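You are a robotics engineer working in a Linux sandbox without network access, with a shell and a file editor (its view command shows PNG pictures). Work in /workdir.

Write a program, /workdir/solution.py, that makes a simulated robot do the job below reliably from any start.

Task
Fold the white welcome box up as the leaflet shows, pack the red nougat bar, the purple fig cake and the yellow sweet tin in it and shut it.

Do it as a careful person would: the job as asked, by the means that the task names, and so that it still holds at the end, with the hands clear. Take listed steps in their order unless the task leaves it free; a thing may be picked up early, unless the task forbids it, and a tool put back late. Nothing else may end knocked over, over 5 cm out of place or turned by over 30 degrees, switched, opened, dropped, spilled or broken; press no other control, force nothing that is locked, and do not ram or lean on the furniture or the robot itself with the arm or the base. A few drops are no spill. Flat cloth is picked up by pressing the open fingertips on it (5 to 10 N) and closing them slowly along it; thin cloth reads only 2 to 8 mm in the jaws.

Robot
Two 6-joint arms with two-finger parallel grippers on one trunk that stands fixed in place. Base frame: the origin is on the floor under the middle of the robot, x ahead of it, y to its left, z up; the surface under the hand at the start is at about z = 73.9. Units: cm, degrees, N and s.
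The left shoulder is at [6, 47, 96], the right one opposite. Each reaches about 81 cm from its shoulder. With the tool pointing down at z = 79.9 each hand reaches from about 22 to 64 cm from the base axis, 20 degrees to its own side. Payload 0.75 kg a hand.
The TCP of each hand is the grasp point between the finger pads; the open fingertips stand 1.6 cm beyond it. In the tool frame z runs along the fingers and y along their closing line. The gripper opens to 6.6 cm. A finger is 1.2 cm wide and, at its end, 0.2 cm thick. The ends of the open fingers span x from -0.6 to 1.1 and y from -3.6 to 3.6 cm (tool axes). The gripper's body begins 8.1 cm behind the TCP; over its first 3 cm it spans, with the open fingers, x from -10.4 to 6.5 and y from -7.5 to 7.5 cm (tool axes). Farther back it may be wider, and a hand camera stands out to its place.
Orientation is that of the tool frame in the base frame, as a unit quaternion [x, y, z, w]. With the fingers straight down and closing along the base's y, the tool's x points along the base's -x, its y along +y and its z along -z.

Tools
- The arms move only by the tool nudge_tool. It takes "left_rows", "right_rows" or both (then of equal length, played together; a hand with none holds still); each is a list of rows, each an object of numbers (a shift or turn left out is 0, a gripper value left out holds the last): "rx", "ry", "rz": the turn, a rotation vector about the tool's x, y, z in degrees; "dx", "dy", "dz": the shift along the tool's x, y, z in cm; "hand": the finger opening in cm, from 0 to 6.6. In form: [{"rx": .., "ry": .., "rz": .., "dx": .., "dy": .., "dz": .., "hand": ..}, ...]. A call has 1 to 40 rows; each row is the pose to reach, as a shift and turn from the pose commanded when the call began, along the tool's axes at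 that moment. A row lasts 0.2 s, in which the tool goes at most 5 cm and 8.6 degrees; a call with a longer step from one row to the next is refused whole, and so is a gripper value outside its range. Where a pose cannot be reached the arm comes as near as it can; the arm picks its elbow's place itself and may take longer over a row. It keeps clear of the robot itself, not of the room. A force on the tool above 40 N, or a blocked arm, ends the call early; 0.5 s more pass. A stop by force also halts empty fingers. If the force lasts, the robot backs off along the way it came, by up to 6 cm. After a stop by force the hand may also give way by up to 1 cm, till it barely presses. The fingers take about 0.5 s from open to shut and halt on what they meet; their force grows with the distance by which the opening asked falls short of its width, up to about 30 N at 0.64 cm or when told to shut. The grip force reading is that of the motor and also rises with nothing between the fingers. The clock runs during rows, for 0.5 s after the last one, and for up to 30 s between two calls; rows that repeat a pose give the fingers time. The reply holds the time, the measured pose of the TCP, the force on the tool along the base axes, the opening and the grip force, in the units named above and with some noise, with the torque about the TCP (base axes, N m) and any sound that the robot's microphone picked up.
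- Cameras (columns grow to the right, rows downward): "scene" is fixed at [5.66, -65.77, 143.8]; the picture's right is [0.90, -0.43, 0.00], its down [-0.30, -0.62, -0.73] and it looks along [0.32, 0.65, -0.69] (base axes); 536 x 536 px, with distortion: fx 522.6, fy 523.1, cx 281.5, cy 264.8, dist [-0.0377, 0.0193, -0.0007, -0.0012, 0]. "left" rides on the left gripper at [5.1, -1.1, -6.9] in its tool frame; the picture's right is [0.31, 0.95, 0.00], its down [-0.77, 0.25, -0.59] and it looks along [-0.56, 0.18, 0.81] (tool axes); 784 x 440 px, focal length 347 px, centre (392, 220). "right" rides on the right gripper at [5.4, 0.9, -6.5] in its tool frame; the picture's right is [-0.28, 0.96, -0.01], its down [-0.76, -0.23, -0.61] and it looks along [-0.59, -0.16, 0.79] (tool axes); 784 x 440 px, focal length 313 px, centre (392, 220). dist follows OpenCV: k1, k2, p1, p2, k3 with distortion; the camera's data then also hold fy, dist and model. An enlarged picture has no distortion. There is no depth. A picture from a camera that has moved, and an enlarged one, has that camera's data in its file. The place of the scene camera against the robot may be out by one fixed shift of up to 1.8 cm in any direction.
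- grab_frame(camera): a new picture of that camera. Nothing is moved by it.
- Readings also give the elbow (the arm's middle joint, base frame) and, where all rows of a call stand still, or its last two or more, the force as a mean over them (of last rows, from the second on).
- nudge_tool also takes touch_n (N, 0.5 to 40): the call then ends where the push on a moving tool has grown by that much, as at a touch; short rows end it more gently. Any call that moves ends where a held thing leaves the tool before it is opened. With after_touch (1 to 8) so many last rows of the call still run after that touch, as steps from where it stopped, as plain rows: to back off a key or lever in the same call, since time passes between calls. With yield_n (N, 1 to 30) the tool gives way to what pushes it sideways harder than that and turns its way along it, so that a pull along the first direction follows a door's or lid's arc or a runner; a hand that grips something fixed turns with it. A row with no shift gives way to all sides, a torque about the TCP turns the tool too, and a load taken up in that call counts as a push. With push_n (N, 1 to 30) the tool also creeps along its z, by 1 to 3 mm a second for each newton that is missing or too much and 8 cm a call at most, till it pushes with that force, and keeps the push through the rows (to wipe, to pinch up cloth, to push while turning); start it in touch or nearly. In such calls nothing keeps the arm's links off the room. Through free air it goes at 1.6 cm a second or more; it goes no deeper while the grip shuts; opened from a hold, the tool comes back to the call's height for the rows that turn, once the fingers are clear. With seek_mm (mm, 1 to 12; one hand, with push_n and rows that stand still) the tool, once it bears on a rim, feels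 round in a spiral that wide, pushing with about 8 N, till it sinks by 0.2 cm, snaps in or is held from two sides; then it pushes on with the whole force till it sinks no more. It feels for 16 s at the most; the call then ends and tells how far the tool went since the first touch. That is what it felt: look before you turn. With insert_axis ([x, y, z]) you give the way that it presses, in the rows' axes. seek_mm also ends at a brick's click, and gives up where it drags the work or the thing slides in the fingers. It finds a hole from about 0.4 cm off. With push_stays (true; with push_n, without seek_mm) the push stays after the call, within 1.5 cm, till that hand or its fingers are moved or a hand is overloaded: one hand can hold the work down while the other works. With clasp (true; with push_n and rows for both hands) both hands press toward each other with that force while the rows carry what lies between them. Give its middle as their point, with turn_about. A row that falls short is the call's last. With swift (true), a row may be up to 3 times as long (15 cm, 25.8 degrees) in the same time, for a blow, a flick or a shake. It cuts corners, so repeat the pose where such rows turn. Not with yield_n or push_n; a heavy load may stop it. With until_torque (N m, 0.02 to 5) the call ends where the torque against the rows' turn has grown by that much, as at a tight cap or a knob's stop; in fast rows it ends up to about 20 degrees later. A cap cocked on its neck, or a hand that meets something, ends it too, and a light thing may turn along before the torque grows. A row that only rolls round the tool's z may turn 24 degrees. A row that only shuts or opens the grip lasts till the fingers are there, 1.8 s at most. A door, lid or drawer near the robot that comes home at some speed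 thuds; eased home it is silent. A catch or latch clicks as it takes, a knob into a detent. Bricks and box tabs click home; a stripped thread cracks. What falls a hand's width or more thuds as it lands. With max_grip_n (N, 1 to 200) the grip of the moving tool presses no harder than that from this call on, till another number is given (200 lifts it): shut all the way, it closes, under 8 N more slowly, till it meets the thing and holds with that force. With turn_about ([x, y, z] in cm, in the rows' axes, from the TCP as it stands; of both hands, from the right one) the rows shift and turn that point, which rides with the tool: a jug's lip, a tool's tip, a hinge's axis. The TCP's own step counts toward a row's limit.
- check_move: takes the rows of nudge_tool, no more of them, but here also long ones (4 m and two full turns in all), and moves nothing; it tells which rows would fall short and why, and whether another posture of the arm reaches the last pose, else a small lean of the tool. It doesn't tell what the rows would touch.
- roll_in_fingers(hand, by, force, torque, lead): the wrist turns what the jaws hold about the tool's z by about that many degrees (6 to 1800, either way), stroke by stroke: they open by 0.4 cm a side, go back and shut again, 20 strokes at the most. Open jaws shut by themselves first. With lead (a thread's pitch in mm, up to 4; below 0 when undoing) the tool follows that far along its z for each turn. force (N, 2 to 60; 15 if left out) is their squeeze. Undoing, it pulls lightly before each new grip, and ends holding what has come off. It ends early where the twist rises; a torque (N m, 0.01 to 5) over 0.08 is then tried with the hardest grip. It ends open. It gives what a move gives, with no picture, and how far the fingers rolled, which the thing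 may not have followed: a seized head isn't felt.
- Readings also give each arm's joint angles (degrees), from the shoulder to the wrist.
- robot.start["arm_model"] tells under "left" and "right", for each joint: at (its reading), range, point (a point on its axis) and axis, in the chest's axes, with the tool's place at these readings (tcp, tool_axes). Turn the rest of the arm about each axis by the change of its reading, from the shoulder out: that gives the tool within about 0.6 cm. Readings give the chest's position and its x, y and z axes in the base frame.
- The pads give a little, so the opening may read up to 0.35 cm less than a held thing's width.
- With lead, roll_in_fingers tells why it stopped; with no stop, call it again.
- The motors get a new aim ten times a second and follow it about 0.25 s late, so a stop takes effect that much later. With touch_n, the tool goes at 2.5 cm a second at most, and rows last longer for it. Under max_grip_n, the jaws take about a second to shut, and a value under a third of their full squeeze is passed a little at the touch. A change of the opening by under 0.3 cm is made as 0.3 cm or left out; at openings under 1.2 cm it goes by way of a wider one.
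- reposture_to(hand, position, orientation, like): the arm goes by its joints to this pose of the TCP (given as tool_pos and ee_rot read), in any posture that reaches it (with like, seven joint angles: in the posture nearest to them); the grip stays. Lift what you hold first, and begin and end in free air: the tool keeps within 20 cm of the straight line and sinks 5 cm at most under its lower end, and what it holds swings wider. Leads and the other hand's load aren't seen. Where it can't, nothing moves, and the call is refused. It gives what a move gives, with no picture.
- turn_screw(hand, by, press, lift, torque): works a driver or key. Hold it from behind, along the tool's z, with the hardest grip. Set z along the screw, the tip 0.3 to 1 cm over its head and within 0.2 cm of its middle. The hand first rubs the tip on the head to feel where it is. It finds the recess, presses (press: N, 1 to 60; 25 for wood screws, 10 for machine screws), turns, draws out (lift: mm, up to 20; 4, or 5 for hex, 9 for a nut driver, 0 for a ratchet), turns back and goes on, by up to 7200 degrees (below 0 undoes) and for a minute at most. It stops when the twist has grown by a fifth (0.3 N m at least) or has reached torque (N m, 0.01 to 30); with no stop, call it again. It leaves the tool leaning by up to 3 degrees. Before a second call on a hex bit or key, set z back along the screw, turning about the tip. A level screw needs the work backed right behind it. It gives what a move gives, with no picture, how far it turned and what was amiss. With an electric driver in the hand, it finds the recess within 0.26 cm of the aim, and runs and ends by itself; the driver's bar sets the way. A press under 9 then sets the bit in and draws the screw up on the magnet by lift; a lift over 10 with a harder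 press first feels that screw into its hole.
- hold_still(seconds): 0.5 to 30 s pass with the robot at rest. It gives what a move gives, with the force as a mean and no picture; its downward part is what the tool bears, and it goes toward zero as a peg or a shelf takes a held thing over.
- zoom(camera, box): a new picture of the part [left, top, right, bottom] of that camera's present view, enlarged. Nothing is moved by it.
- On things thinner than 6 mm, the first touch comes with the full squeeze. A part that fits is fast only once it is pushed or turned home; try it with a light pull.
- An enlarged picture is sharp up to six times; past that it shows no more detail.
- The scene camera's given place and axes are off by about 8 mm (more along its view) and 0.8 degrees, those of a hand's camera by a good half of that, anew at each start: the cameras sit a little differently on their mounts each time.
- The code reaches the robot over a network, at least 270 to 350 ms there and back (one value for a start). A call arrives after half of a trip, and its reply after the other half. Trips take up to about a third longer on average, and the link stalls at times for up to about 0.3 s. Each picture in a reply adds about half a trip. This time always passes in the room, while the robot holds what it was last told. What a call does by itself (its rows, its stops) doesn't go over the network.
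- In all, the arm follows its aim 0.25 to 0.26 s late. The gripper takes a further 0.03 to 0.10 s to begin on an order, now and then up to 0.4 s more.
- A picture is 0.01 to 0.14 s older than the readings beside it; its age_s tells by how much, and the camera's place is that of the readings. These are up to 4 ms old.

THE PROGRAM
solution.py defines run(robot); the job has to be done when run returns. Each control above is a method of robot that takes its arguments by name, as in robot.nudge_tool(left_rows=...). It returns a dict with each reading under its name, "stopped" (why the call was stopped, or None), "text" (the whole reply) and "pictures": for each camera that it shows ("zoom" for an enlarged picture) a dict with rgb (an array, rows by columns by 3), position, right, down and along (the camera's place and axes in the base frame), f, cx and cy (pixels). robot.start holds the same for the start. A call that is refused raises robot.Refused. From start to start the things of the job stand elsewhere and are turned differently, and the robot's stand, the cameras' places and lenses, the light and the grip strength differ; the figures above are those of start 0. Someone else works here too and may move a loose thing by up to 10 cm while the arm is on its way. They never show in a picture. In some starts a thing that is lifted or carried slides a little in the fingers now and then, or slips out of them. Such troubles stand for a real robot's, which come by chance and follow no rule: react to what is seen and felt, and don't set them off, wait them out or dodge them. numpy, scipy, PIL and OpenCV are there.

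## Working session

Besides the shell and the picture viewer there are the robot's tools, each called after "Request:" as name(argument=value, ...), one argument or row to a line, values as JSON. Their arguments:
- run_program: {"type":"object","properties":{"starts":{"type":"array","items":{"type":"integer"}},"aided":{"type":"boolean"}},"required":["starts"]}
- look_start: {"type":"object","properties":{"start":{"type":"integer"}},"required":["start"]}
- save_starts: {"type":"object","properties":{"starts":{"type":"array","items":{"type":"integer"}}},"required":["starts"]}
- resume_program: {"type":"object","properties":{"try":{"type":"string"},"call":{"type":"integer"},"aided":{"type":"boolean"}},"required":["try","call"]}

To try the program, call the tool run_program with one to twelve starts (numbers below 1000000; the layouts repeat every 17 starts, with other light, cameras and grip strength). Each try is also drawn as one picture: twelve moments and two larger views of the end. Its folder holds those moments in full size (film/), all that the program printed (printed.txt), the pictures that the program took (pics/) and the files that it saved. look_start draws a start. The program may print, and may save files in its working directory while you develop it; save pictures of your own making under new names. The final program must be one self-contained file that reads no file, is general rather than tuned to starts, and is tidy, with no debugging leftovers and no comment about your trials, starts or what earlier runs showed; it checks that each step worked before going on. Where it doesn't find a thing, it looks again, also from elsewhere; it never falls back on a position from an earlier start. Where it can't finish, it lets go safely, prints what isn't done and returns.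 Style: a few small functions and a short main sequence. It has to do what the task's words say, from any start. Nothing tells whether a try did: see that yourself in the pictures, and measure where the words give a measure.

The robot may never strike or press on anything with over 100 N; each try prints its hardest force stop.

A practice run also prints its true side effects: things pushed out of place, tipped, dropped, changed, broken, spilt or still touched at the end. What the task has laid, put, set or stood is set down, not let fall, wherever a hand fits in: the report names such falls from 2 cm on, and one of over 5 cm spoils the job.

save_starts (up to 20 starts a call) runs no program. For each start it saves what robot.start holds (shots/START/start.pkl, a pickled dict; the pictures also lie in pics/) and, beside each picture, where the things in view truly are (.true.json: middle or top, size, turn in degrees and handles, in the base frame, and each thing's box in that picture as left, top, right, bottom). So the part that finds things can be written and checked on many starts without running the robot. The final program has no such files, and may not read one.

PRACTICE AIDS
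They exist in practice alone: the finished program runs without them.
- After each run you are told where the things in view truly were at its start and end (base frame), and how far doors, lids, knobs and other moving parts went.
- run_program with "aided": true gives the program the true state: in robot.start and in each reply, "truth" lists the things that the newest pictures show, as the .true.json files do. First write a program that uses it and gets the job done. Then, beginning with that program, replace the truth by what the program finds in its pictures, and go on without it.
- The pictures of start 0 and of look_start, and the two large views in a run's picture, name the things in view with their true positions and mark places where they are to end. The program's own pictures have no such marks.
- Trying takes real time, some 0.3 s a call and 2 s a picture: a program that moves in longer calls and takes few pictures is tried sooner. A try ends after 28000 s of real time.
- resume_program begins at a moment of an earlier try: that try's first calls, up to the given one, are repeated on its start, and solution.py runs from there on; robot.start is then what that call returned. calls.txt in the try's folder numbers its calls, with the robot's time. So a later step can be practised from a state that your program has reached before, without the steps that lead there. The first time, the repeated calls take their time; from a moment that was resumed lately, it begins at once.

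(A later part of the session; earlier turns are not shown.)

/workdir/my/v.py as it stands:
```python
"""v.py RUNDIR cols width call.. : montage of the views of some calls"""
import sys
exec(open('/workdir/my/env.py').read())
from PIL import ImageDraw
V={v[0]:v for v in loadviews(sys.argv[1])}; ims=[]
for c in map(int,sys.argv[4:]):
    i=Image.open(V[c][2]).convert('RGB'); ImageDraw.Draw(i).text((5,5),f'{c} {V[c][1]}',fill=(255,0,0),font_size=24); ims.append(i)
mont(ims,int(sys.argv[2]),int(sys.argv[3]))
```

```bash
cd /workdir && cat src/e_track.py src/h_main.py; cat my/dev.py
```

```text
def find_fingertips(view, brightest, arm):
    """The middle of the open fingertips in the tool frame, from what stays dark in all of a hand's views."""
    corners, found = np.array([[0.55, side * (OPEN / 2 + 0.05), 0] for side in (-1, 1)]), []
    for corner in corners + TIP:
        at, across = view.project([corner, corner + [0, 1, 0]], arm.mount)
        low = np.maximum(at.astype(int) - 70, 0)
        patch = brightest[low[1]:low[1] + 140, low[0]:low[0] + 140]
        dark = np.uint8(patch < np.mean(np.percentile(patch, [3, 80])))
        _, labels, stats, _ = cv2.connectedComponentsWithStats(cv2.morphologyEx(dark, cv2.MORPH_OPEN, np.ones((9, 9))))
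        body = cv2.dilate(np.uint8(labels == 1 + stats[1:, 4].argmax()), np.ones((13, 13)))
        pixels, outward = np.argwhere(body & dark)[:, ::-1] + low + 0.5, unit(across - at)[::-1] * [1, -1]
        found.append(pixels[pixels @ outward > max(pixels @ outward) - 1.5].mean(0) + 0.7 * outward)
    fit = least_squares(lambda tip: (view.project(corners + tip, arm.mount) - found).ravel(), TIP)
    log('tip', arm.name, fit.x - TIP, fit.fun)  # DEV
    return fit.x if abs(fit.fun).max() < 3 and norm(fit.x - TIP) < 3 else None


def family(names):
    """Indices of some panels and of all that hang on them."""
    names = set(names)
    for name, panel in PANELS.items():
        if panel[0] in names:
            names.add(name)
    return [NAMES.index(name) for name in names]


def search_place(box, views, loose, shift, turn, blur):
    """The pose near the believed one at which the panels that are not loose match the views best."""
    frames = box.T @ panel_frames(box.folds)
    shifts = np.c_[np.mgrid[-shift:shift:31j, -shift:shift:31j].reshape(2, -1).T, np.zeros(31 * 31)]
    turns = [box.T @ pose(rot(z=a)) @ inv(box.T) for a in np.linspace(-turn, turn, 25)]
    score = np.zeros((len(turns), len(shifts)))
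    for view in views:
        which, maps = edges_in_sight(frames, view.T[:3, 3])[::2], view.edge_maps(blur)
        which = which[~np.isin(EDGE_PANEL[which], family(loose))]
        points, normals = edge_points(frames, which), view.edge_pixels(frames, which)[1]
        for i, T in enumerate(turns):
            score[i] += view.edge_match(maps, view.project(apply(T, points) + shifts[:, None]), normals)[0].sum(1)
    i, j = np.unravel_index(score.argmax(), score.shape)
    return shifted(turns[i] @ box.T, shifts[j])


def choose_folds(box, views, groups, loose):
    """From each group of sets of crease angles, take the one at which the box matches the views best."""
    known = box.T @ panel_frames(box.folds)
    maps = [(view, view.edge_maps(3), view.card_map(view.silhouette(known, family(loose)))) for view in views]
    maps = [(view, np.maximum(edges, 0.7 * np.roll(edges, 8, 0)), card) for view, edges, card in maps]

    def score(folds):
        frames, total = box.T @ panel_frames({**box.folds, **folds}), 0
        for view, edges, card in maps:
            match, shown = view.edge_match(edges, *view.edge_pixels(frames, edges_in_sight(frames, view.T[:3, 3])))
            total += match.sum() - 0.25 * shown.sum() + 0.3 * np.sum(card * view.silhouette(frames))
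        return total

    for choices in groups:
        box.folds.update(max(choices, key=score))


def fit_box(box, views, loose):
    """Fit the box's pose and creases closely; returns the share of its edges that fits."""
    start, folds, n = box.T, np.array(list(box.folds.values())), len(box.folds)

    def state(x):
        return start @ pose(rot(z=x[2]), [x[0], x[1], 0]), dict(zip(box.folds, folds + x[3:3 + n]))

    def model(x):
        T, angles = state(x)
        return T @ panel_frames(angles), [view.T @ twist(e) for view, e in zip(views, x[3 + n:].reshape(-1, 6))]

    spread = [1, 1, 3] + [10 if name in loose else 0.5 if box.folds[name] > 2 else 0.03 for name in box.folds]
    spread += [0.15, 0.15, 0.15, 0.1, 0.1, 0.1] * len(views)
    x, _, share = fit_edges(views, model, np.zeros(len(spread)), spread, (7, 5, 4, 3, 2, 1.5, 1.5))
    box.T, box.folds = state(x)
    return share


def angles(name, low, high):
    return [{name: a} for a in np.arange(low, high + 1, 3)]


def track(box, views, groups):
    """Bring the box up to date; each group lists the states that some of its creases may be in.  True if it fits."""
    before, loose = (box.T, dict(box.folds)), [name for choices in groups for name in choices[0]]
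    for far in (False, True):
        if far:
            box.T = search_place(box, views, loose, 16, 40, 7)
        box.T = search_place(box, views, loose, 3.5, 12, 3)
        choose_folds(box, views, groups, loose)
        share = fit_box(box, views, loose)
        seen(box, share, loose)  # DEV
        if share > 0.36:
            return True
        box.T, box.folds = before[0], dict(before[1])
    return False


def hulls_in(mask):
    """The convex hulls of the larger blobs in a mask, largest first."""
    mask = cv2.morphologyEx(cv2.medianBlur(np.uint8(mask), 3), cv2.MORPH_CLOSE, np.ones((7, 7)))
    hulls = [cv2.convexHull(c)[:, 0] for c in cv2.findContours(mask, cv2.RETR_EXTERNAL, cv2.CHAIN_APPROX_SIMPLE)[0]]
    return sorted((h for h in hulls if cv2.contourArea(h) > 300), key=cv2.contourArea, reverse=True)


def coloured_blobs(view, bounds):
    """The hulls of what has some colour, and the points on each where that colour ends sharply, not in glare."""
    seeds = cv2.inRange(view.tint, *bounds) > 0
    for rough in hulls_in(seeds)[:3]:
        away = cv2.distanceTransform(cv2.fillConvexPoly(np.ones(seeds.shape, np.uint8), rough, 0), cv2.DIST_L2, 3)
        inside, around = seeds & (away == 0), (abs(away - 12) < 3) & ~view.robot
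        if not (inside.any() and around.any()):
            continue
        ground = np.median(view.tint[around], 0)
        contrast = np.median(view.tint[inside], 0) - ground
        level = (view.tint - ground) @ contrast / (contrast @ contrast + 1e-6)
        step = cv2.morphologyEx(cv2.medianBlur(level, 5), cv2.MORPH_GRADIENT, np.ones((7, 7)))
        for hull in hulls_in((away < 9) & (level > 0.3))[:1]:
            rim = np.concatenate([np.linspace(a, b, round(norm(b - a) / 2), False) for a, b in zip(hull, np.roll(hull, -1, 0))])
            yield hull, rim[view.shows(rim) & (sample(step, rim[None] + 0.5)[0] > 0.28)] + 0.5


def find_sweet(view, sweet, z, share=0.6):
    """The pose of a sweet that lies at about some height, fitted to its outline; None unless it shows well."""
    def outline(x):
        pixels = view.project(apply(pose(rot(z=x[3]), x[:3]), sweet.corners))
        pixels = pixels[cv2.convexHull(np.float32(pixels), returnPoints=False)[:, 0]]
        return pixels, np.roll(pixels, -1, 0) - pixels

    def misfit(x, rim):
        corners, sides = outline(x)
        normals = sides[:, ::-1] * [1, -1] / norm(sides, axis=1)[:, None]
        return np.r_[np.sum((rim[:, None] - corners) * normals, 2).max(1), (x[2] - z) * 25]

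    for hull, rim in coloured_blobs(view, sweet.colour):
        middle, (a, b), turn = cv2.minAreaRect(np.float32(view.on_plane(hull, z + 1.5)[:, :2]))
        fit = least_squares(misfit, [*middle, z, turn + 90 * (b > a)], loss='soft_l1', args=(rim,))
        miss = np.percentile(abs(fit.fun), 85) * norm(fit.x[:3] - view.T[:3, 3]) / view.f
        shown = 2 * len(rim) / norm(outline(fit.x)[1], axis=1).sum()
        log('~  sweet', sweet.name, fit.x - [0, 0, z, 0], round(miss, 2), round(shown, 2))  # DEV
        if miss < 0.35 and shown > share and abs(fit.x[2] - z) < 1:
            return pose(rot(z=fit.x[3]), fit.x[:3])
    return None


def bare_table(views, z):
    """Points on the left half of the table's plane, and how far bare table extends round each."""
    grid = np.stack([*np.mgrid[15:70:0.5, 0:65:0.5], np.full((110, 130), z)], -1)
    middle, bare = norm(grid[..., :2] - [42, 25], axis=2) < 13, np.zeros(grid.shape[:2], bool)
    for view in views:
        pixels = view.project(grid)
        shown = view.shows(pixels)
        colour = sample(cv2.blur(view.tint, (3, 3)), pixels)
        if (shown & middle).any():
            bare |= shown & (abs(colour - np.median(colour[shown & middle], 0)) < [0.15, 0.045]).all(2)
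    bare = cv2.medianBlur(np.uint8(np.pad(bare[1:-1, 1:-1], 1)), 3)
    return grid, cv2.distanceTransform(bare, cv2.DIST_L2, 5) / 2


# ---------------------------------------------------------------- getting ready

class Survey:
    """Calibrates the arms on the flat blank and finds where that lies, from all views taken so far."""
    SPREAD = np.array([0.7, 0.6, 0.6, 2, 2, 3, 0.5, 0.5, 0.5, 0.4, 0.4, 1, 0.9, 0.9, 0.9])
    POSES = [(90, 30, 18), (135, 10, 14), (45, 10, 14), (180, 20, 14),              # camera's bearing, lean, height
             (225, 25, 10), (270, 0, 14), (270, 40, 9), (315, 30, 10), (0, 0, 16), (180, 35, 10), (90, 15, 10)]

    def __init__(self, rig):
        self.rig, self.z, self.places, self.views = rig, 74., [], []
        self.brightest = dict.fromkeys(HANDS, 0)

    @property
    def blank(self):
        x, y, turn = self.places[-1]
        return pose(rot(z=turn), [x, y, self.z])

    def moved_to(self, T):
        self.places.append(np.array([*T[:2, 3], atan2(T[1, 0], T[0, 0])]))

    def add(self, arm, view):
        """Take a view in; if the blank does not show where it was, it is sought anywhere."""
        self.brightest[arm.name] = np.maximum(self.brightest[arm.name], view.rgb.mean(2))
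        camera, information, share = camera_over_blank(view, self.blank) if self.places else (None, None, 0)
        if share < 0.6:
            camera, information, share = camera_over_blank(view, find_blank(view, self.z))
        if share < 0.6:
            log('~survey miss', arm.name, share)  # DEV
            return False
        slack = 7 if sum(v[0] is arm for v in self.views) < 2 else 2.5
        if not self.places or norm(apply(view.T @ inv(camera) - self.blank, [[0, 8, 0], [0, -8, 0]]), axis=1).max() > slack:
            log('new place', (view.T @ inv(camera))[:3, 3])  # DEV
            self.moved_to(view.T @ inv(camera))
        log('~survey', arm.name, round(share, 2), rotvec(inv(self.blank @ camera) @ view.T), (self.blank @ camera - view.T)[:3, 3])  # DEV
        noise = 2 * inv(information + 1e-3 * np.eye(6)) + np.diag([0.12] * 3 + [0.05] * 3) ** 2
        self.views.append((arm, arm.q, len(self.places) - 1, camera, np.linalg.cholesky(inv(noise)).T))
        self.solve()
        return True

    def solve(self):
        def misfit(x):
            errors, places = dict(zip(HANDS, x[:30].reshape(2, 15))), x[31:].reshape(-1, 3)
            out = [x[:30] / np.tile(self.SPREAD, 2), [x[30] - 74], (places - self.places).ravel() / 20]
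            for arm, q, place, camera, weight in self.views:
                blank = pose(rot(z=places[place, 2]), [*places[place, :2], x[30]])
                D = inv(blank @ camera) @ arm.true_tool(q, errors[arm.name]) @ arm.mount
                r = weight @ np.r_[rotvec(D), D[:3, 3]]
                out.append(r / (1 + r @ r / 30) ** 0.25)
            return np.concatenate(out)

        left, right = self.rig.arms.values()
        x = least_squares(misfit, np.r_[left.errors, right.errors, self.z, np.ravel(self.places)], method='lm', ftol=1e-4).x
        left.errors, right.errors, self.z, self.places = x[:15], x[15:30], x[30], list(x[31:].reshape(-1, 3))

    def tour(self, hand, wanted):
        """Look at the blank from several sides with one hand, find its fingertips and take it out of the way."""
        arm, side, good = self.rig.arms[hand], OWN_SIDE[hand], 0
        for bearing, lean, height in self.POSES * 2:
            x, y, z = self.blank[:3, 3]
            toward = np.array([cos(bearing), side * sin(bearing), 0])
            R = aim(0.2 * toward + [0.1, -side * sin(lean) / cos(lean), -1], toward)
            along, eye = R @ arm.mount[:3, 2], R @ (arm.mount[:3, 3] - TIP)
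            target = [np.clip(x, 33, 36), side * max(side * y + 2, -5), z]
            T = pose(R, (target - eye + 0.8 * along * (height + eye[2]) / along[2]) * [1, 1, 0] + (z + height) * UP)
            if arm.reaches(T):
                self.rig.travel(hand, [T], OPEN, z + 12)
                view = self.rig.view(hand)
                good += self.add(arm, view)
                tip = find_fingertips(view, self.brightest[hand], arm) if good >= wanted else None
                if tip is not None:
                    arm.tip = tip
                    return stand_by(self.rig, hand)
        raise Failed(f'the {hand} hand cannot be calibrated')


def stand_by(rig, hand):
    rig.travel(hand, [pose(aim(-UP, [-1, OWN_SIDE[hand], 0]), [32, 36 * OWN_SIDE[hand], 96])], OPEN, 90)


def get_ready(rig):
    """Find the blank, clear the table round it, slide it to the middle and calibrate both arms on it."""
    survey = Survey(rig)
    stand_by(rig, 'left')
    lookouts = [((33, -20, 42), (38, -18)), ((30, -35, 36), (36, -28)), ((28, -12, 32), (34, -5))]
    if not any(survey.add(rig.arms['right'], view_from(rig, 'right', *lookout, survey.z)) for lookout in lookouts):
        raise Failed('the flat box cannot be found')
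    for hand in ('right', 'left'):
        survey.tour(hand, 4)
    clear_table(rig, survey.z - HALF)
    stand_by(rig, 'left')
    box = Box(survey.blank)
    look(rig, box, ['right'])
    feel_card(rig, box, 'right')
    place(rig, box, 34, -10)
    survey.moved_to(box.T)
    for hand in ('right', 'left'):
        survey.tour(hand, 9)
    box.T = survey.blank
    residuals(survey)  # DEV
    feel_card(rig, box, 'left')
    stand_by(rig, 'left')
    feel_card(rig, box, 'right')
    return box


# ---------------------------------------------------------------- the job

STEPS = [('fold the sides up', fold_sides), ('fold the ears in', fold_ears), ('roll the front wall over', fold_front),
         ('fold the wings and the flap in', crease_lid), ('raise the back wall and the lid', raise_lid),
         ('pack the sweets', pack), ('shut the lid', shut_lid)]


def run(robot):
    rig, to_do = Rig(robot), list(STEPS)
    try:
        box = get_ready(rig)
        while to_do:
            to_do[0][1](rig, box)
            to_do.pop(0)
    except (Failed, robot.Refused) as why:
        let_go(rig)
        print(f'Stopped, as {why}. Not done:', ', '.join(name for name, _ in to_do))
    else:
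        print('The box is folded, packed and shut.')
# ---- development harness
import sys, pickle, base64, time, zlib, traceback
np.set_printoptions(precision=2,suppress=True,linewidth=220)
TRUE_NAMES={'front wall':'front','wall top':'top','inner wall':'inner','back wall':'back','lid':'lid','lid flap':'flap','left side':'side+','right side':'side-','left front ear':'front ear+','right front ear':'front ear-','left back ear':'back ear+','right back ear':'back ear-','left lid wing':'wing+','right lid wing':'wing-'}
def log(*a):
    with open('log.txt','a') as f: print(*a,file=f)
class Spy:
    def __init__(s,robot,n=0): s._r=robot; s.n=n; s.start=robot.start; s.Refused=robot.Refused; s.truth=robot.start.get('truth'); s.scene=robot.start.get('pictures',{}).get('scene'); s.t=0
    def __getattr__(s,k):
        def f(**kw):
            r=getattr(s._r,k)(**kw); s.n+=1; s.truth=r.get('truth',s.truth); s.t=r.get('time',s.t)
            for x in r.get('truth') or []:
                if x['name'] in ('tennis ball','blue trinket dish','box leaflet'):
                    c,n=THINGS.get(x['name'],(x['centre'],0))
                    if norm(np.subtract(c,x['centre']))>.25: log('   !! MOVED',x['name'],n,c,s.n,x['centre'])
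                    THINGS[x['name']]=x['centre'],s.n
            for l in r['text'].split('\n'):
                if any(w in l for w in ('sound','heard','click','thud','stopped')): log('   !!',s.n,l[:200])
            return r
        return f
def truth(quiet=False):
    if not SPY.truth: return {}
    t={x['name'][18:]:x for x in SPY.truth if x['name'].startswith('white')}; b=t.get('',{})
    f={TRUE_NAMES[n]:x['now'] for n,x in t.items() if n in TRUE_NAMES}
    if not quiet: log('   TRUTH #%d %.0fs'%(SPY.n,SPY.t),b.get('centre'),wrap(b.get('yaw',180)-180),b.get('tilt'),' '.join('%s=%.0f'%(n.replace(' ear','E'),f[n]) for n in NAMES if abs(f.get(n,0))>0.9))
    return f
def show(rig,B=np.eye(4),hands=HANDS):
    for h in hands:
        a=rig.arms[h]; T=inv(B)@a.tip_pose(); log('  ',h[0],'tip',T[:3,3],'err',(T-inv(B)@a.tip_pose(a.goal))[:3,3],'F',rig.reply[h+'_contact_force'],'w',a.width,'q',np.round(a.q).astype(int))
def zoom(p,half=16):
    c=SPY.scene; d=np.asarray(p)-c['position']; z=d@c['along']
    u=c['cx']+c['f']*(d@c['right'])/z; v=c['cy']+c['f']*(d@c['down'])/z; k=c['f']*half/z
    return SPY.zoom(camera='scene',box=[int(max(0,u-k)),int(max(0,v-k)),int(min(536,u+k)),int(min(536,v+k))])
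class _P(pickle.Pickler):
    def persistent_id(s,o):
        if o is SPY: return 'SPY'
        if isinstance(o,type) and globals().get(o.__name__) is o and o.__module__==Rig.__module__: return o.__name__
class _U(pickle.Unpickler):
    def persistent_load(s,k): return globals()[k]
def checkpoint(name,state):
    with open(f'ck_{name}.pkl','wb') as f: _P(f).dump((SPY.n,{k:v for k,v in SPY.scene.items() if k!='rgb'},state))
    log('CHECKPOINT',name,'call',SPY.n,'time',SPY.t)
def restore():
    import io
    S=SPY.start
    def miss(c):
        A=c[2][0].arms
        if 'left_tool_pos' in S: return sum(norm(a.tool[:3,3]-S[h+'_tool_pos']) for h,a in A.items())
        return sum(norm(A[h].tool@A[h].mount-camera_pose(p)) for h,p in S['pictures'].items() if h in A)
    SPY.n,SPY.scene,state=min((_U(io.BytesIO(zlib.decompress(base64.b64decode(c)))).load() for c in CK),key=miss); log('restored',SPY.n); return state
def run(robot):
    global SPY
    SPY=Spy(robot)
    try: main(SPY)
    except Exception: log(traceback.format_exc()[-900:])
def keep(hand,picture,T):
    with open('views.txt','a') as f: print(SPY.n,hand,picture['f'],*picture['position'],*T[:3].ravel(),file=f)
DRY=False; PEEK=True; THINGS={}
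def things():
    return {x['name']:x for x in SPY.truth or []}
def peek(rig,hand,*names):
    if DRY or not SPY.truth or not PEEK: return ''
    rig.view(hand); t=truth(1)
    return ' '.join('%s=%.0f'%(n.replace(' ear','E'),t[n]) for n in names if n in t)
def seen(box,share,loose):
    t=truth(1); b=things().get('white welcome box'); f=sys._getframe(1).f_locals
    if not f['far']:
        with open('tracks.pkl','ab') as o: pickle.dump((SPY.n,len(f['views']),f['before'],f['groups'],t,b),o)
    log('  see #%d %.2f'%(SPY.n,share),box.T[:2,3],'%.1f'%rotvec(box.T)[2],'err %s'%np.round(box.T[:2,3]-b['centre'][:2],1) if b else '',
        ' '.join('%s=%.0f%s'%(n.replace(' ear','E'),box.folds[n],'/%.0f'%t[n] if n in t and abs(t[n]-box.folds[n])>2 else '') for n in box.folds if n in loose or abs(t.get(n,box.folds[n])-box.folds[n])>6))
def residuals(sv):
    for h,arm in sv.rig.arms.items():
        r=[]
        for a,q,place,camera,_ in sv.views:
            if a is arm and place==len(sv.places)-1:
                A=sv.blank@camera@inv(arm.mount)@pose(p=arm.tip); B=arm.tip_pose(q); r.append([*(A-B)[:3,3],norm(rotvec(inv(A)@B))])
        if r: log('resid',h,len(r),np.sqrt(np.mean(np.square(r),0)),arm.errors[:6])
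def stages(robot,first,last):
    if first==0: rig=Rig(robot); box=get_ready(rig); checkpoint(0,(rig,box)); first=1
    else: rig,box=restore()
    for i in range(first,last+1):
        STEPS[i-1][1](rig,box); checkpoint(i,(rig,box))
def servo(a):
    if not DRY:
        with open('servo.txt','a') as f: print(SPY.n,int(a.name=='right'),*np.round(np.r_[a.goal,a.q-a.goal,a.direction,(a.tip_pose()-a.target)[:3,3]],3),file=f)
def rejoin(robot,rig,n,hands=HANDS):
    """take up the arms' state after a resume at call n"""
    SPY.n=n; rig.read(robot.start)
    for h in hands:
        a=rig.arms[h]; a.grip=a.width; rig.anchor(a,a.aim_at(a.q,np.zeros(3)))
def st(rig,box,tag='',names=('front','top','inner','side+','side-','front ear+','front ear-','back ear+','back ear-'),hand='left'):
    if DRY: return
    o=[]
    for h,a in rig.arms.items(): o+=[h[0],(inv(box.T)@(a.tip_pose()-a.target))[:3,3],np.round(rig.reply[h+'_contact_force']).astype(int),a.width]
    p=peek(rig,hand,*names); b=things().get('white welcome box',{})
    log(tag,p,b.get('centre'),wrap(b.get('yaw',180)-180),*o)
```

```bash
cd /workdir && tail -12 runs/073_start13/calls.txt | cut -c1-260; tail -5 runs/073_start13/views.txt; grep -n "drag" runs/073_start6/log.txt | tail -9; tail -5 runs/073_start6/views.txt; sed -n 238,246p runs/073_start6/calls.txt | cut -c1-250; ls runs/073_start13 runs/073_start13/film
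```

```text
169 381.1 s nudge_tool
170 382.8 s nudge_tool
171 383.1 s grab_frame
172 387.3 s nudge_tool
173 389.5 s nudge_tool
174 389.9 s grab_frame
175 395.8 s nudge_tool
176 396.1 s grab_frame
177 403.1 s nudge_tool
178 405.7 s nudge_tool
179 406.7 s reposture_to
180 407.7 s reposture_to
165 right 308.9 46.13 -27.04 83.4 -0.3090951843994568 -0.8772895763233112 -0.36718274231713277 47.05214839099177 -0.9431003827769827 0.23299368311586402 0.23722481243329707 -27.57745667180596 -0.12256359568393209 0.4196152319715869 -0.8993893606833789 84.1289646815738
167 right 308.9 46.36 -17.6 83.47 -0.29419592672045364 -0.8762144834243906 -0.381702679763217 47.550358651183025 -0.6709179458364124 0.4737689777992154 -0.570449003531197 -17.190420059108668 0.6806745673636868 0.08826740458637164 -0.7272489248062478 84.50014956249446
171 right 308.9 31.86 -37.78 99.25 -0.9577919920297261 0.2135230277346969 0.19246406581680967 31.515403162246674 0.286590233875603 0.7613853211213167 0.5815139126694359 -39.12879530870802 -0.02237270325321768 0.6121276904437477 -0.7904423778752925 99.91912797157048
174 right 308.9 42.23 -27.16 82.52 -0.9569197286447186 0.23298789329127512 0.17326648409375514 41.81753944776077 0.29032842232177597 0.7600969720217097 0.5813449925092466 -28.574848104351354 0.0037470151676506232 0.6066046774490951 -0.7949947956900176 83.04829670160052
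176 right 308.9 34.38 -27.94 79.93 -0.6051380027388298 -0.3258408830864316 0.7263853774345364 33.670371746472746 0.29648552167229364 0.7545371324252488 0.5854656704113315 -28.864299507062675 -0.7388533907887056 0.5696502740286675 -0.35999198910405766 79.96912105565744
97:~drag ['right'] [ 33.5 -14. ]
102:~drag ['right'] [ 34.2 -15.5]
104:~drag ['right', 'left'] [ 34.2 -15.5]
110:~drag ['right'] [ 34.2 -15.5]
112:~drag ['right'] [ 34.2 -15.5]
114:~drag ['right'] [ 34.2 -15.5]
116:~drag ['right'] [ 34.2 -15.5]
118:~drag ['right'] [ 34.2 -15.5]
120:~drag ['right'] [ 34.2 -15.5]
250 right 305.4 33.34 -40.48 99.91 -0.9633190362379508 0.19362732426566104 0.18580875576599318 33.563697350410706 0.2681549285900534 0.721512342910967 0.6383673498072964 -40.8560875532441 -0.010457948864345442 0.6647769538159757 -0.74696869611832 99.47964731767247
256 right 305.4 33.33 -40.2 99.92 -0.9642155725701597 0.19217922097638704 0.18263481770491755 33.55542710611125 0.26494769527711454 0.7232790799230886 0.6377069007882505 -40.57637958811792 -0.00954192750678172 0.6632755985037585 -0.7483143938539041 99.48958956207727
262 right 305.4 33.09 -40.74 99.85 -0.9642947508958615 0.18980301914390282 0.18469013866080572 33.31294030331889 0.264555176496317 0.7222231274628629 0.6390651866177377 -41.11348711583651 -0.012090987705348699 0.665107937166307 -0.7466493420171806 99.4221827844317
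268 right 305.4 33.07 -40.42 99.89 -0.9632023902687523 0.19583048422159668 0.18409665078457363 33.29124320993154 0.268649795803747 0.7225373963337532 0.6369984286588514 -40.792129533975434 -0.008273003998991177 0.6630159367230742 -0.7485595668055129 99.46269274093453
274 right 305.4 33.25 -40.78 100.05 -0.9638923726913067 0.19286113473097294 0.18361937963571415 33.47287706880155 0.26613661949242 0.7212493750977621 0.6395081224552465 -41.15412802801578 -0.009099100651704863 0.6652848424782943 -0.7465341818938777 99.62110978268514
238 555.1 s grab_frame
239 559.3 s nudge_tool
240 561.4 s nudge_tool
241 563.0 s nudge_tool
242 564.5 s nudge_tool
243 567.4 s nudge_tool
244 567.8 s grab_frame
245 571.9 s nudge_tool
246 574.0 s nudge_tool
runs/073_start13:
calls.txt
ck_0.pkl
film
film.png
log.txt
pics
printed.txt
servo.txt
solution.py
tracks.pkl
views.txt

runs/073_start13/film:
00_0s.png
01_27s.png
02_48s.png
03_76s.png
04_97s.png
05_125s.png
06_151s.png
07_197s.png
08_230s.png
09_289s.png
10_340s.png
11_408s.png
```

```bash
cd /workdir && python3 my/v.py runs/073_start13 2 784 171 174 176; cp my/m.png my/m1.png; python3 my/v.py runs/073_start6 2 600 228 238 244 250; python3 -c "
from PIL import Image
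a=Image.open('my/m1.png'); b=Image.open('runs/073_start13/film/11_408s.png'); print(a.size,b.size)
a.paste(b.resize((int(b.width*440/b.height),440)),(784,440)); a.save('my/m1.png')"
```

```text
(1568, 880) (640, 400)
```

View /workdir/my/m1.png

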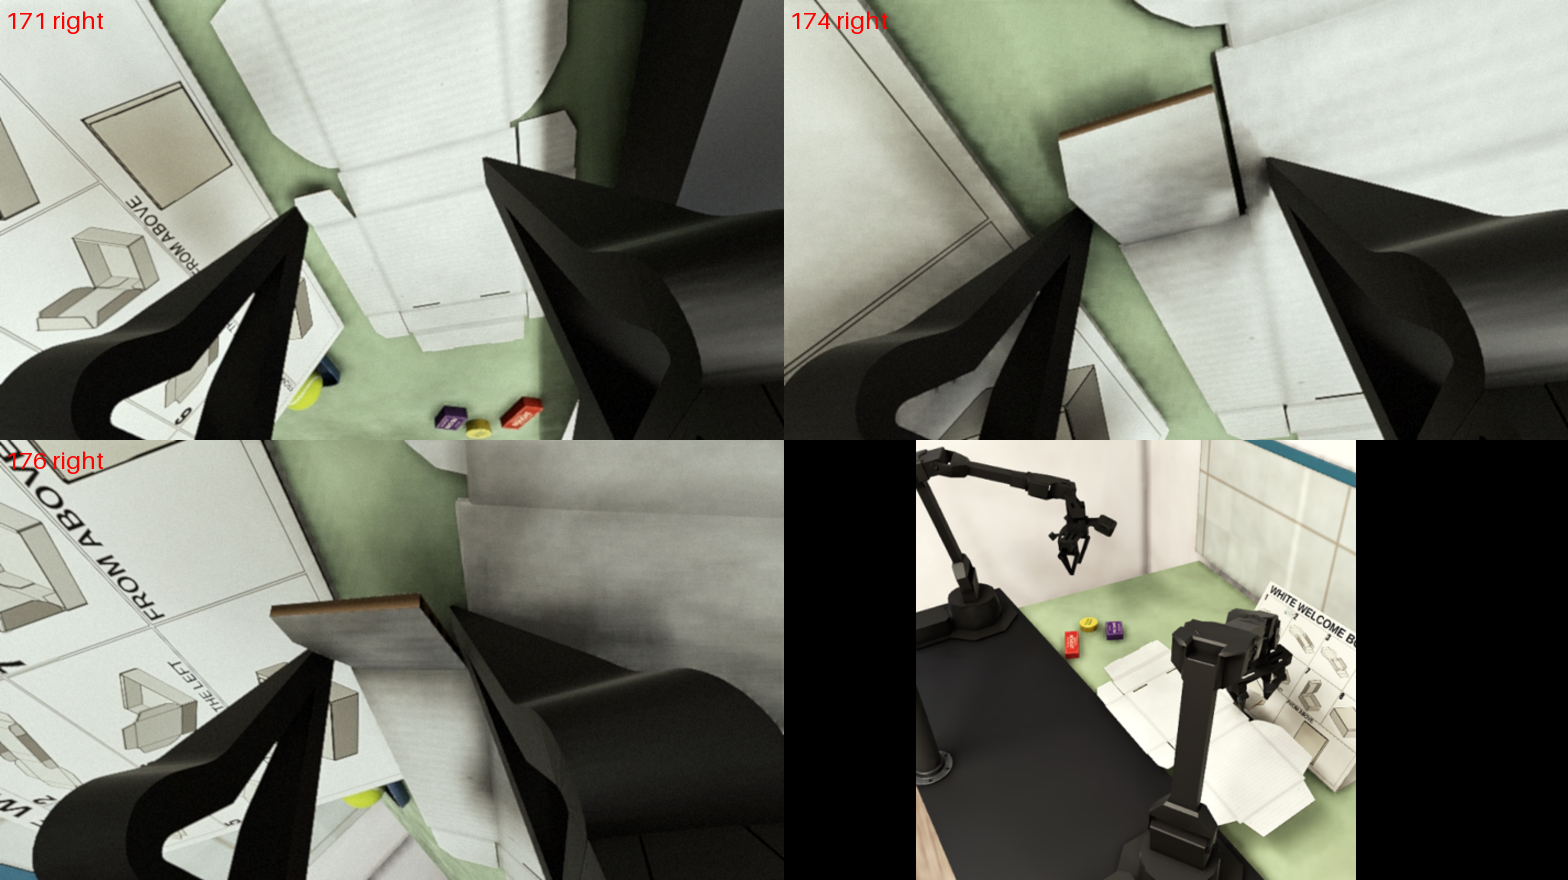

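View /workdir/my/m.png

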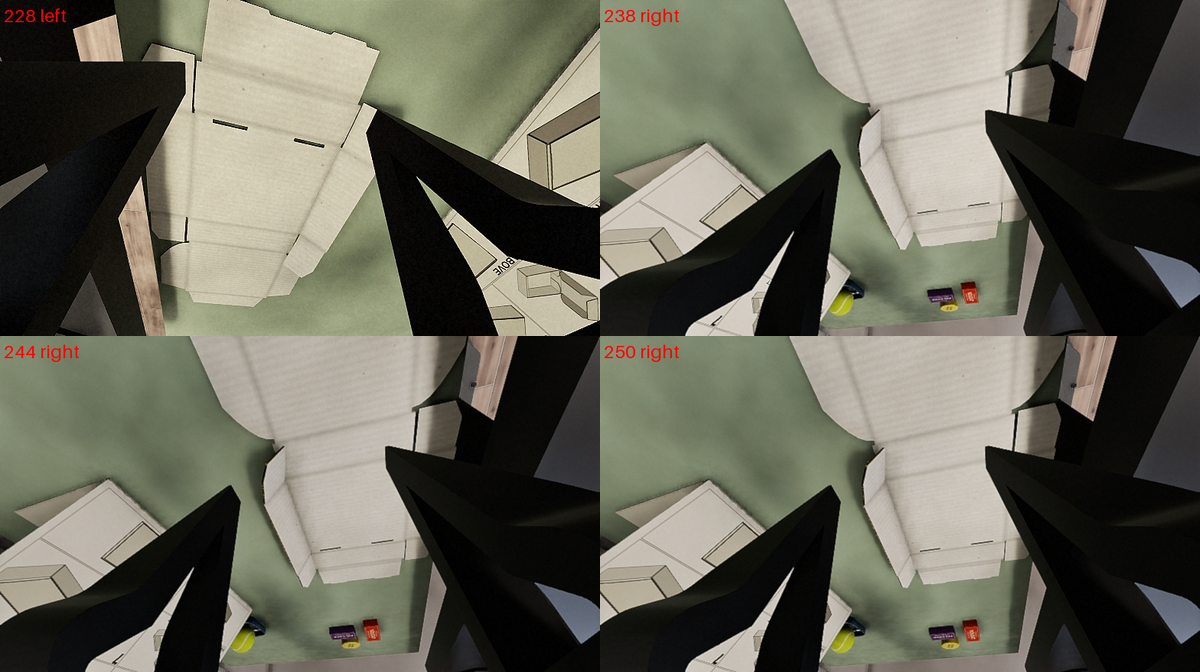

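```bash
cd /workdir && for d in runs/07[123]_start*; do echo -n "${d#runs/}: "; grep -v '^~' $d/log.txt | sed -n '/CHECKPOINT 0/,/CHECKPOINT 1/p' | grep '^prise\|^over\|passed its' | sed 's/prise back ear\(.\).* w \([0-9.]*\) .*=\([0-9-]*\)/E\1\3/; s/prise side\(.\).* w \([0-9.]*\) \([0-9.]*\) .*=\([0-9-]*\)/P\4(\2)/; s/over side. [0-9]* side.=\([0-9]*\).*/O\1/; s/.*passed its.*/40N/' | tr '\n' ' '; echo; done
```

```text
071_start0: 
071_start10: E+8 E+64 P39(4.45) P66(4.59) 40N 40N O112 O112 O142 40N 40N P57(5.0) P87(4.15) O130 O147 
071_start12: E+54 P43(4.5) P70(4.45) O120 O141 E-54 P57(5.09) P94(4.14) O131 O142 
071_start2: E+53 P2(1.68) P54(4.5) P77(4.17) O118 O137 E-54 P60(5.22) P95(3.57) O132 
071_start3: E+52 P42(4.54) P71(4.43) O122 O111 E-54 P58(5.11) P95(3.64) O132 O128 
071_start4: E+53 P42(4.52) P69(4.47) O120 O142 40N 40N O0 P58(5.16) P95(3.94) O135 
071_start8: E+52 P35(4.54) P66(4.59) O118 O107 O136 E-54 P58(5.18) P95(3.53) O131 O116 
071_start9: E+54 P44(4.53) P72(4.35) O120 O138 E-54 P54(4.98) P85(4.29) O116 O131 
072_start0: E+52 P43(4.52) P70(4.46) O114 O124 O142 E-52 P57(5.16) P94(4.14) O128 O138 
072_start10: E+54 P38(4.49) P66(4.56) O112 O136 E-54 P59(5.07) P95(3.84) O134 
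072_start11: E+52 P35(4.5) P66(4.58) O114 O135 E-54 P58(5.15) P79(4.11) 
072_start12: 40N 40N O0 P50(4.53) P77(4.19) O122 O142 E-54 P57(5.12) P88(4.15) O127 O140 
072_start13: E+53 P32(4.47) P60(4.73) P82(3.97) O116 O140 E-54 P57(5.1) P95(4.0) O132 O143 
072_start14: E+52 P35(4.46) 
072_start4: E+53 P44(4.49) P71(4.41) O120 O139 E-54 P59(5.13) P95(3.86) O133 O142 
072_start6: E+53 P50(4.52) P76(4.22) O120 O140 E-54 P60(5.16) P94(4.01) O137 
072_start7: E+53 P10(0.0) P59(4.49) P82(3.94) O121 O136 40N 40N P57(5.13) P95(3.91) O125 O127 
073_start0: E+52 P44(4.54) P68(4.56) O113 O135 40N 40N P57(5.06) P91(4.2) O129 O138 
073_start11: E+53 P37(4.51) P69(4.77) O122 O135 E-54 P55(5.09) P77(4.3) O122 O132 
073_start12: E+54 P45(4.49) P70(4.49) O119 O142 E-53 P56(5.07) P87(4.33) O126 O141 
073_start13: E+53 P33(4.47) 40N 40N 
073_start14: E+53 P35(4.46) P67(4.7) O121 O138 E-53 P57(5.09) P81(4.19) O127 O139 
073_start15: E+52 P37(4.45) P66(4.7) O116 O135 E-54 P56(5.12) P80(4.22) O124 O140 
073_start16: E+53 P44(4.52) P76(4.64) O121 O134 E-53 P57(4.98) P80(4.18) O126 O140 
073_start6: E+55 P39(4.54) P66(4.65) O115 
```

```bash
cd /workdir && for r in 073_start0 072_start7 072_start12 071_start10; do echo == $r; grep -v '^~' runs/$r/log.txt | grep -A9 -B2 'passed its' | grep -v '~~~\|\^\^\^' | cut -c1-250 | head -14; done; cat my/env.py my/dry.py | head -120
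```

```text
== 073_start0
  see #231 0.95 [ 33.4  -15.17] -1.2 err [ 0.5 -0.4] side+=74 backE+=9
  see #237 0.97 [ 37.65 -13.94] -2.5 err [ 0.6 -0.4] 
   !! 242 stopped in row 16 (right hand): the force on the tool passed its limit at 40 N (the readings are from after the stop); the commanded pose is now the measured one
   !! STOPPED 
    prise(rig, box, ear, sign * 10.9, 5.66, sign, 14, 0.25 * sign)
  File "solutio Stopped('stopped in row 16 (right hand): the force on the tool passed its limit at 40 N (t
  see #249 0.96 [ 38.21 -12.53] -2.3 err [ 0.5 -0.4] side-=-0 backE-=24
prise side- [0.01 0.12 0.05] w 5.06 6.5 side-=57
  see #257 0.97 [ 38.74 -12.67] -4.3 err [ 0.5 -0.4] side-=27 backE-=25
  see #267 0.92 [ 37.93 -13.42] -1.1 err [ 0.6 -0. ] 
prise side- [-0.09  0.02  0.07] w 4.2 0.1 side-=91
  see #275 0.92 [ 38.25 -14.14] -3.1 err [ 0.5 -0.3] side-=46 backE-=25
  see #281 0.93 [ 36.84 -15.52] -2.5 err [ 0.5 -0.4] 
over side- 135 side-=129 1.4 [-11.9, -11.1, 23.5]
== 072_start7
  see #243 0.90 [ 33.6 -15.5] -2.0 err [-0.3 -0.4] side+=77 backE+=5
  see #249 0.93 [ 37.53 -13.82] -2.7 err [-0.3 -0.4] 
   !! 254 stopped in row 16 (right hand): the force on the tool passed its limit at 40 N (the readings are from after the stop); the commanded pose is now the measured one
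   !! STOPPED 
    prise(rig, box, ear, sign * 10.9, 5.66, sign, 14, 0.25 * sign)
  File "solutio Stopped('stopped in row 16 (right hand): the force on the tool passed its limit at 40 N (t
  see #261 0.93 [ 38.12 -12.43] -2.3 err [-0.3 -0.4] side-=-1 backE-=57/24
prise side- [-0.07 -0.04  0.02] w 5.13 8.2 side-=57
  see #269 0.93 [ 38.56 -12.59] -3.5 err [-0.3 -0.4] side-=27 backE-=18/25
  see #275 0.92 [ 37.29 -14.06] -3.2 err [-0.4 -0.4] backE-=18/25
prise side- [-0.04 -0.03 -0.  ] w 3.91 1.3 side-=95
  see #283 0.89 [ 37.91 -14.05] -2.9 err [-0.4 -0.3] side-=49 backE-=37/25
over side- 135 side-=125 1.53 [-12.4, -9.6, 21.1]
  see #290 0.81 [ 38.99 -14.21] -4.2 err [-0.4 -0.4] side-=69 backE-=29/10
== 072_start12
CHECKPOINT 0 call 171 time 382.7
  see #177 0.99 [ 33.08 -13.86] 0.1 err [ 0.8 -0.3] 
   !! 182 stopped in row 16 (right hand): the force on the tool passed its limit at 40 N (the readings are from after the stop); the commanded pose is now the measured one
   !! STOPPED 
    prise(rig, box, ear, sign * 10.9, 5.66, sign, 14, 0.25 * sign)
  File "solutio Stopped('stopped in row 16 (right hand): the force on the tool passed its limit at 40 N (t
  see #189 0.88 [32.82 -9.25] -5.3 err [ 0.8 -0.3] side+=44/1 backE+=-15/23
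  see #199 0.76 [ 34.47 -15.01] -1.3 err [ 1. -0.] backE+=-15/23
over side+ 135 side+=0 1.22 [2.5, 0.2, 19.4]
  see #206 1.00 [ 33.4  -15.24] -0.2 err [ 0.9 -0.2] side+=-0 backE+=23
prise side+ [-0.11  0.11 -0.12] w 4.53 6.8 side+=50
  see #214 0.98 [ 32.5  -15.35] -0.4 err [ 0.8 -0.2] side+=24 backE+=24
prise side+ [-0.05  0.05 -0.08] w 4.19 6.6 side+=77
  see #222 0.96 [ 31.5  -15.39] -0.5 err [ 0.9 -0.2] side+=38 backE+=24
== 071_start10
  see #220 0.91 [ 33.15 -14.23] 1.4 err [ 0.8 -0.3] side+=33 backE+=30
  see #226 0.94 [ 34.4 -15.3] 1.0 err [ 0.8 -0.3] 
   !! 229 stopped in row 5 (right hand): the force on the tool passed its limit at 40 N (the readings are from after the stop); the commanded pose is now the measured one
   !! STOPPED 
    overfold(rig, box, side, 4.5, 5.15, -sign, 135 if box.folds[side] < 55 else 150)
  see #235 0.93 [ 33.16 -15.61] 1.7 err [ 0.8 -0.3] side+=33 backE+=30
  see #241 0.94 [ 34.29 -15.29] 1.6 err [ 0.8 -0.3] 
over side+ 135 side+=112 1.56 [0.8, -2.9, 28.5]
  see #248 0.73 [ 32.36 -15.47] 2.1 err [ 0.8 -0.3] side+=61 backE+=28
  see #254 0.91 [ 34.6  -15.39] 1.6 err [ 0.8 -0.4] 
   !! 257 stopped in row 21 (right hand): the held thing left the tool; the commanded pose is now the measured one
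over side+ 150 side+=112 1.63 [4.7, 1.4, 14.3]
  see #263 0.77 [ 31.6  -15.58] 4.9 err [ 0.8 -0.3] side+=64 backE+=14
  see #273 0.77 [ 34.06 -15.45] 1.5 err [ 0.9 -0.2] 
import glob as _g
exec(compile(''.join(open(f).read() for f in sorted(_g.glob('/workdir/src/*.py')))+open('/workdir/my/dev.py').read(),'/workdir/solution.py','exec'))
log=print
import json
from PIL import Image
def loadpic(f):
    c=json.load(open(f[:-4]+'.json')); c={k:(np.array(v) if isinstance(v,list) else v) for k,v in c.items()}; c['rgb']=np.array(Image.open(f).convert('RGB')); return c
class _S: pass
SPY=_S()
def loadck(f): return _U(open(f,'rb')).load()[2]
def loadviews(d):
    """(call, hand, picture, camera pose) of a run"""
    pics={}
    for f in sorted(_g.glob(d+'/pics/*.json')):
        c=json.load(open(f)); pics.setdefault(tuple(np.round(c['position'],2)),[]).append(f[:-5]+'.png')
    for k in pics: pics[k]=[f for f in pics[k] if '/000_' not in f]
    out=[]
    for l in open(d+'/views.txt'):
        w=l.split(); v=np.array(w[2:],float); fs=pics.get(tuple(np.round(v[1:4],2)))
        if fs: out.append((int(w[0]),w[1],fs.pop(0),np.r_[v[4:].reshape(3,4),[[0,0,0,1]]]))
    return out
def mont(ims,cols,w,name='my/m.png'):
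    ims=[Image.fromarray(np.uint8(i)) if not isinstance(i,Image.Image) else i for i in ims]; h=int(w*ims[0].size[1]/ims[0].size[0])
    W=Image.new('RGB',(w*cols,h*((len(ims)+cols-1)//cols)))
    for j,i in enumerate(ims): W.paste(i.resize((w,h),Image.LANCZOS),(w*(j%cols),h*(j//cols)))
    W.save('/workdir/'+name)
"""dry.py FIRST LAST [CK]: kinematic dry run with clearances"""
import sys
exec(open('/workdir/my/env.py').read())
DRY=True
def boxes(w):
    B=[((-2.4,1.4),(-7.5,7.5),(8.9,11.3)),((-11,-2),(-3.2,3.2),(10.5,15)),((3.3,6.5),(-2.3,2.3),(7.4,11.5)),((-3,3.5),(-3.7,3.7),(11,24))]
    for s in np.arange(0,9,1.):
        for k in (-1,1): B.append(((-min(.55+.42*(s+.5),3.2),.55+.19*min(s+.5,5)),tuple(sorted((k*w/2,k*(w/2+min(.15+.445*(s+.5),2.7))))),(s,s+1)))
    B=np.array(B,float); B[:,2]=-B[:,2,::-1]; return B
def pts(B): return np.concatenate([np.stack(np.meshgrid(*[np.linspace(a,b,2+int((b-a)/1.5)) for a,b in bb]),-1).reshape(-1,3) for bb in B])
def sdf(B,P):
    d=np.maximum(B[None,:,:,0]-P[:,None],P[:,None]-B[None,:,:,1]); return (norm(np.maximum(d,0),axis=2)+np.minimum(d.max(2),0)).min(1)
G=np.mgrid[-14:14:.5,-35:20:.5].reshape(2,-1).T+.01
PP={n:np.r_[np.c_[G[within_outline(PANELS[n][3],G)],np.zeros(within_outline(PANELS[n][3],G).sum())],EDGE_POINT[EDGE_PANEL==NAMES.index(n)]] for n in NAMES}
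def links(a,q):
    p=chain(q)[1]+a.shoulder; return np.r_[np.linspace(p[1],p[2],10),np.linspace(p[2],p[3],12)]
Q={h:[] for h in HANDS}; BOX=[None]; TOT=[0]
_aim=Arm.aim_at
def aim_at(s,q,push): Q[s.name].append(q); return _aim(s,q,push)
Arm.aim_at=aim_at
def send(rig,rows,options={}):
    import inspect
    fr=[f for f in inspect.stack()[2:] if f.function not in('<module>','main','w','repeat','stroke')]
    box=next((f.frame.f_locals['box'] for f in inspect.stack() if isinstance(f.frame.f_locals.get('box'),Box)),None)
    n=len(next(iter(rows.values()))); TOT[0]+=n*.2+.9
    m=dict(ball=99,hands=99,table=99,plat=99,leaf=99,body=99,fing=99); who={}
    for i in range(n):
        S={}
        for h,a in rig.arms.items():
            q=Q[h][i] if h in rows else a.goal; w=rows[h][i][1] if h in rows else a.grip
            T=a.tip_pose(q); B=boxes(max(w,0)); S[h]=(T,B,apply(T,pts(B)),links(a,q))
        (T1,B1,P1,L1),(T2,B2,P2,L2)=S.values()
        m['hands']=min(m['hands'],sdf(B1,apply(inv(T1),P2)).min(),sdf(B1,apply(inv(T1),L2)).min()-3.3,sdf(B2,apply(inv(T2),L1)).min()-3.3,norm(L1[:,None]-L2,axis=2).min()-6.6)
        for h in rows:
            T,B,P,L=S[h]; z0=box.T[2,3] if box else 74
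            m['table']=min(m['table'],apply(T,pts(B[:4]))[:,2].min()-z0,L[:,2].min()-3.3-z0)
            m['plat']=min(m['plat'],np.maximum(P[:,0]-16.8,P[:,2]-87).min(),np.maximum(L[12:,0]-16,L[12:,2]-84).min()-3.3)
            A=np.r_[P,L+[3.3,0,0]]; m['leaf']=min(m['leaf'],np.max([50+(A[:,2]-z0)*.36-A[:,0],A[:,2]-z0-27,A[:,1]-12],0).min())
            m['ball']=min(m['ball'],np.max([46.5-P[:,0],6-P[:,1],P[:,2]-z0-7],0).min())
            if box:
                F=panel_frames(box.folds)
                for j,nm in enumerate(NAMES):
                    X=apply(inv(T)@box.T@F[j],PP[nm])
                    for k,bb in (('body',B[:4]),('fing',B[4:])):
                        d=sdf(bb,X).min()
                        if k=='body': d=min(d,norm(apply(inv(T),L)[:,None]-X[::5],axis=2).min()-3.3)
                        if d<m[k]: m[k]=d; who[k]=nm
    o=' '.join(f"{k}={v:.1f}{who.get(k,'')}" for k,v in m.items() if v<(LIM if k!='fing' else .6 if fr and fr[0].function=='travel' else -99))
    for h in rows:
        a=rig.arms[h]; q=np.array(Q[h]); r=min(a.room(x) for x in q); pm=abs(q[:,4]).min()
        if r<8: o+=f' {h} room={r:.0f} {np.round(min(q,key=a.room))}'
        if pm<15: o+=f' {h} pitch={pm:.0f}'
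        if '-q' in sys.argv: print(h,np.round(q[::3]).astype(int).tolist())
        a.q=a.goal; a.grip=rows[h][-1][1]; a.width=max(a.grip,.2); Q[h].clear()
    if o or '-v' in sys.argv: print('>'.join(f.function for f in fr[::-1]),''.join(h[0] for h in rows),n,o,[np.round(rig.arms[h].q).astype(int).tolist() for h in rows] if '-v' in sys.argv else '')
LIM=2.2
Rig.send=send; Rig.view=lambda s,c:None
log=lambda *a:print(*a) if 'STOP' in a[0] else None
def after(name,f):
    g=globals()[name]
    def w(rig,box,*a,**k):
        r=g(rig,box,*a,**k); f(rig,box,*a); return r
    globals()[name]=w
track=lambda *a:True; likeliest=lambda *a:{}
after('prise',lambda r,b,n,*a:b.folds.update({n:23 if 'ear' in n else b.folds[n]+18 if 'side' in n else 36}))
after('overfold',lambda r,b,n,al,L,f,top,*a:b.folds.update({n:{106:56,135:64,140:81,150:77}.get(top,95)},**({'back ear'+n[-1]:5} if 'side' in n else {})))
after('tuck_ear',lambda r,b,h,n:b.folds.update({n:89}))
after('raise_front',lambda r,b:b.folds.update(front=47,top=22,inner=12))
after('roll_front',lambda r,b:b.folds.update(ROLLED))
after('press_tabs',lambda r,b,*a:setattr(r,'clicks',2))
after('tuck_flap',lambda r,b:b.folds.update(back=88,lid=94,flap=86))
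after('leave_side',lambda r,b,h,*a:h=='left' and b.folds.update(back=max(35,b.folds['back'])))
rig=loadck(sys.argv[3] if len(sys.argv)>3 and sys.argv[3][0]!='-' else 'runs/063_start0/ck_cal.pkl')[0]; rig.clicks=0
first,last=map(int,sys.argv[1:3])
if first==0:
    Survey.add=lambda *a:True; find_fingertips=lambda v,b,a:a.tip
    for x,y in ((30,-1),(47,-24),(34,-10)):
        sv=Survey(rig); sv.moved_to(pose(p=[x,y,74])); print('tour',x,y); stand_by(rig,'left')
        for h in ('right','left'): sv.tour(h,9 if x==34 else 4)
    for l in LOOKOUTS: view_from(rig,'left',*l,74)
box=Box(pose(p=[34,-10,74]))
for h in HANDS: stand_by(rig,h)
AT={s:pose(rot(z=30*i),[30+7*i,32,73.85]) for i,s in enumerate(SWEETS)}
find_sweet=lambda v,s,*a:AT[s]
def _moved(rig,sweet,at,goals): AT[sweet]=goals[0]
after('move_sweet',_moved)
for i in range(1,last+1):
    if i<first:
        box.folds.update([{'side+':77,'side-':77},{n:89 for n in NAMES if 'ear' in n},ROLLED,{'wing+':95,'wing-':95,'flap':56},{'back':35},{}][i-1]); box.T=pose(p=[37,-1,74] if i>4 else [35,-10,74])
    else: print('--',STEPS[i-1][0],round(TOT[0])); STEPS[i-1][1](rig,box)
print('time',TOT)
```

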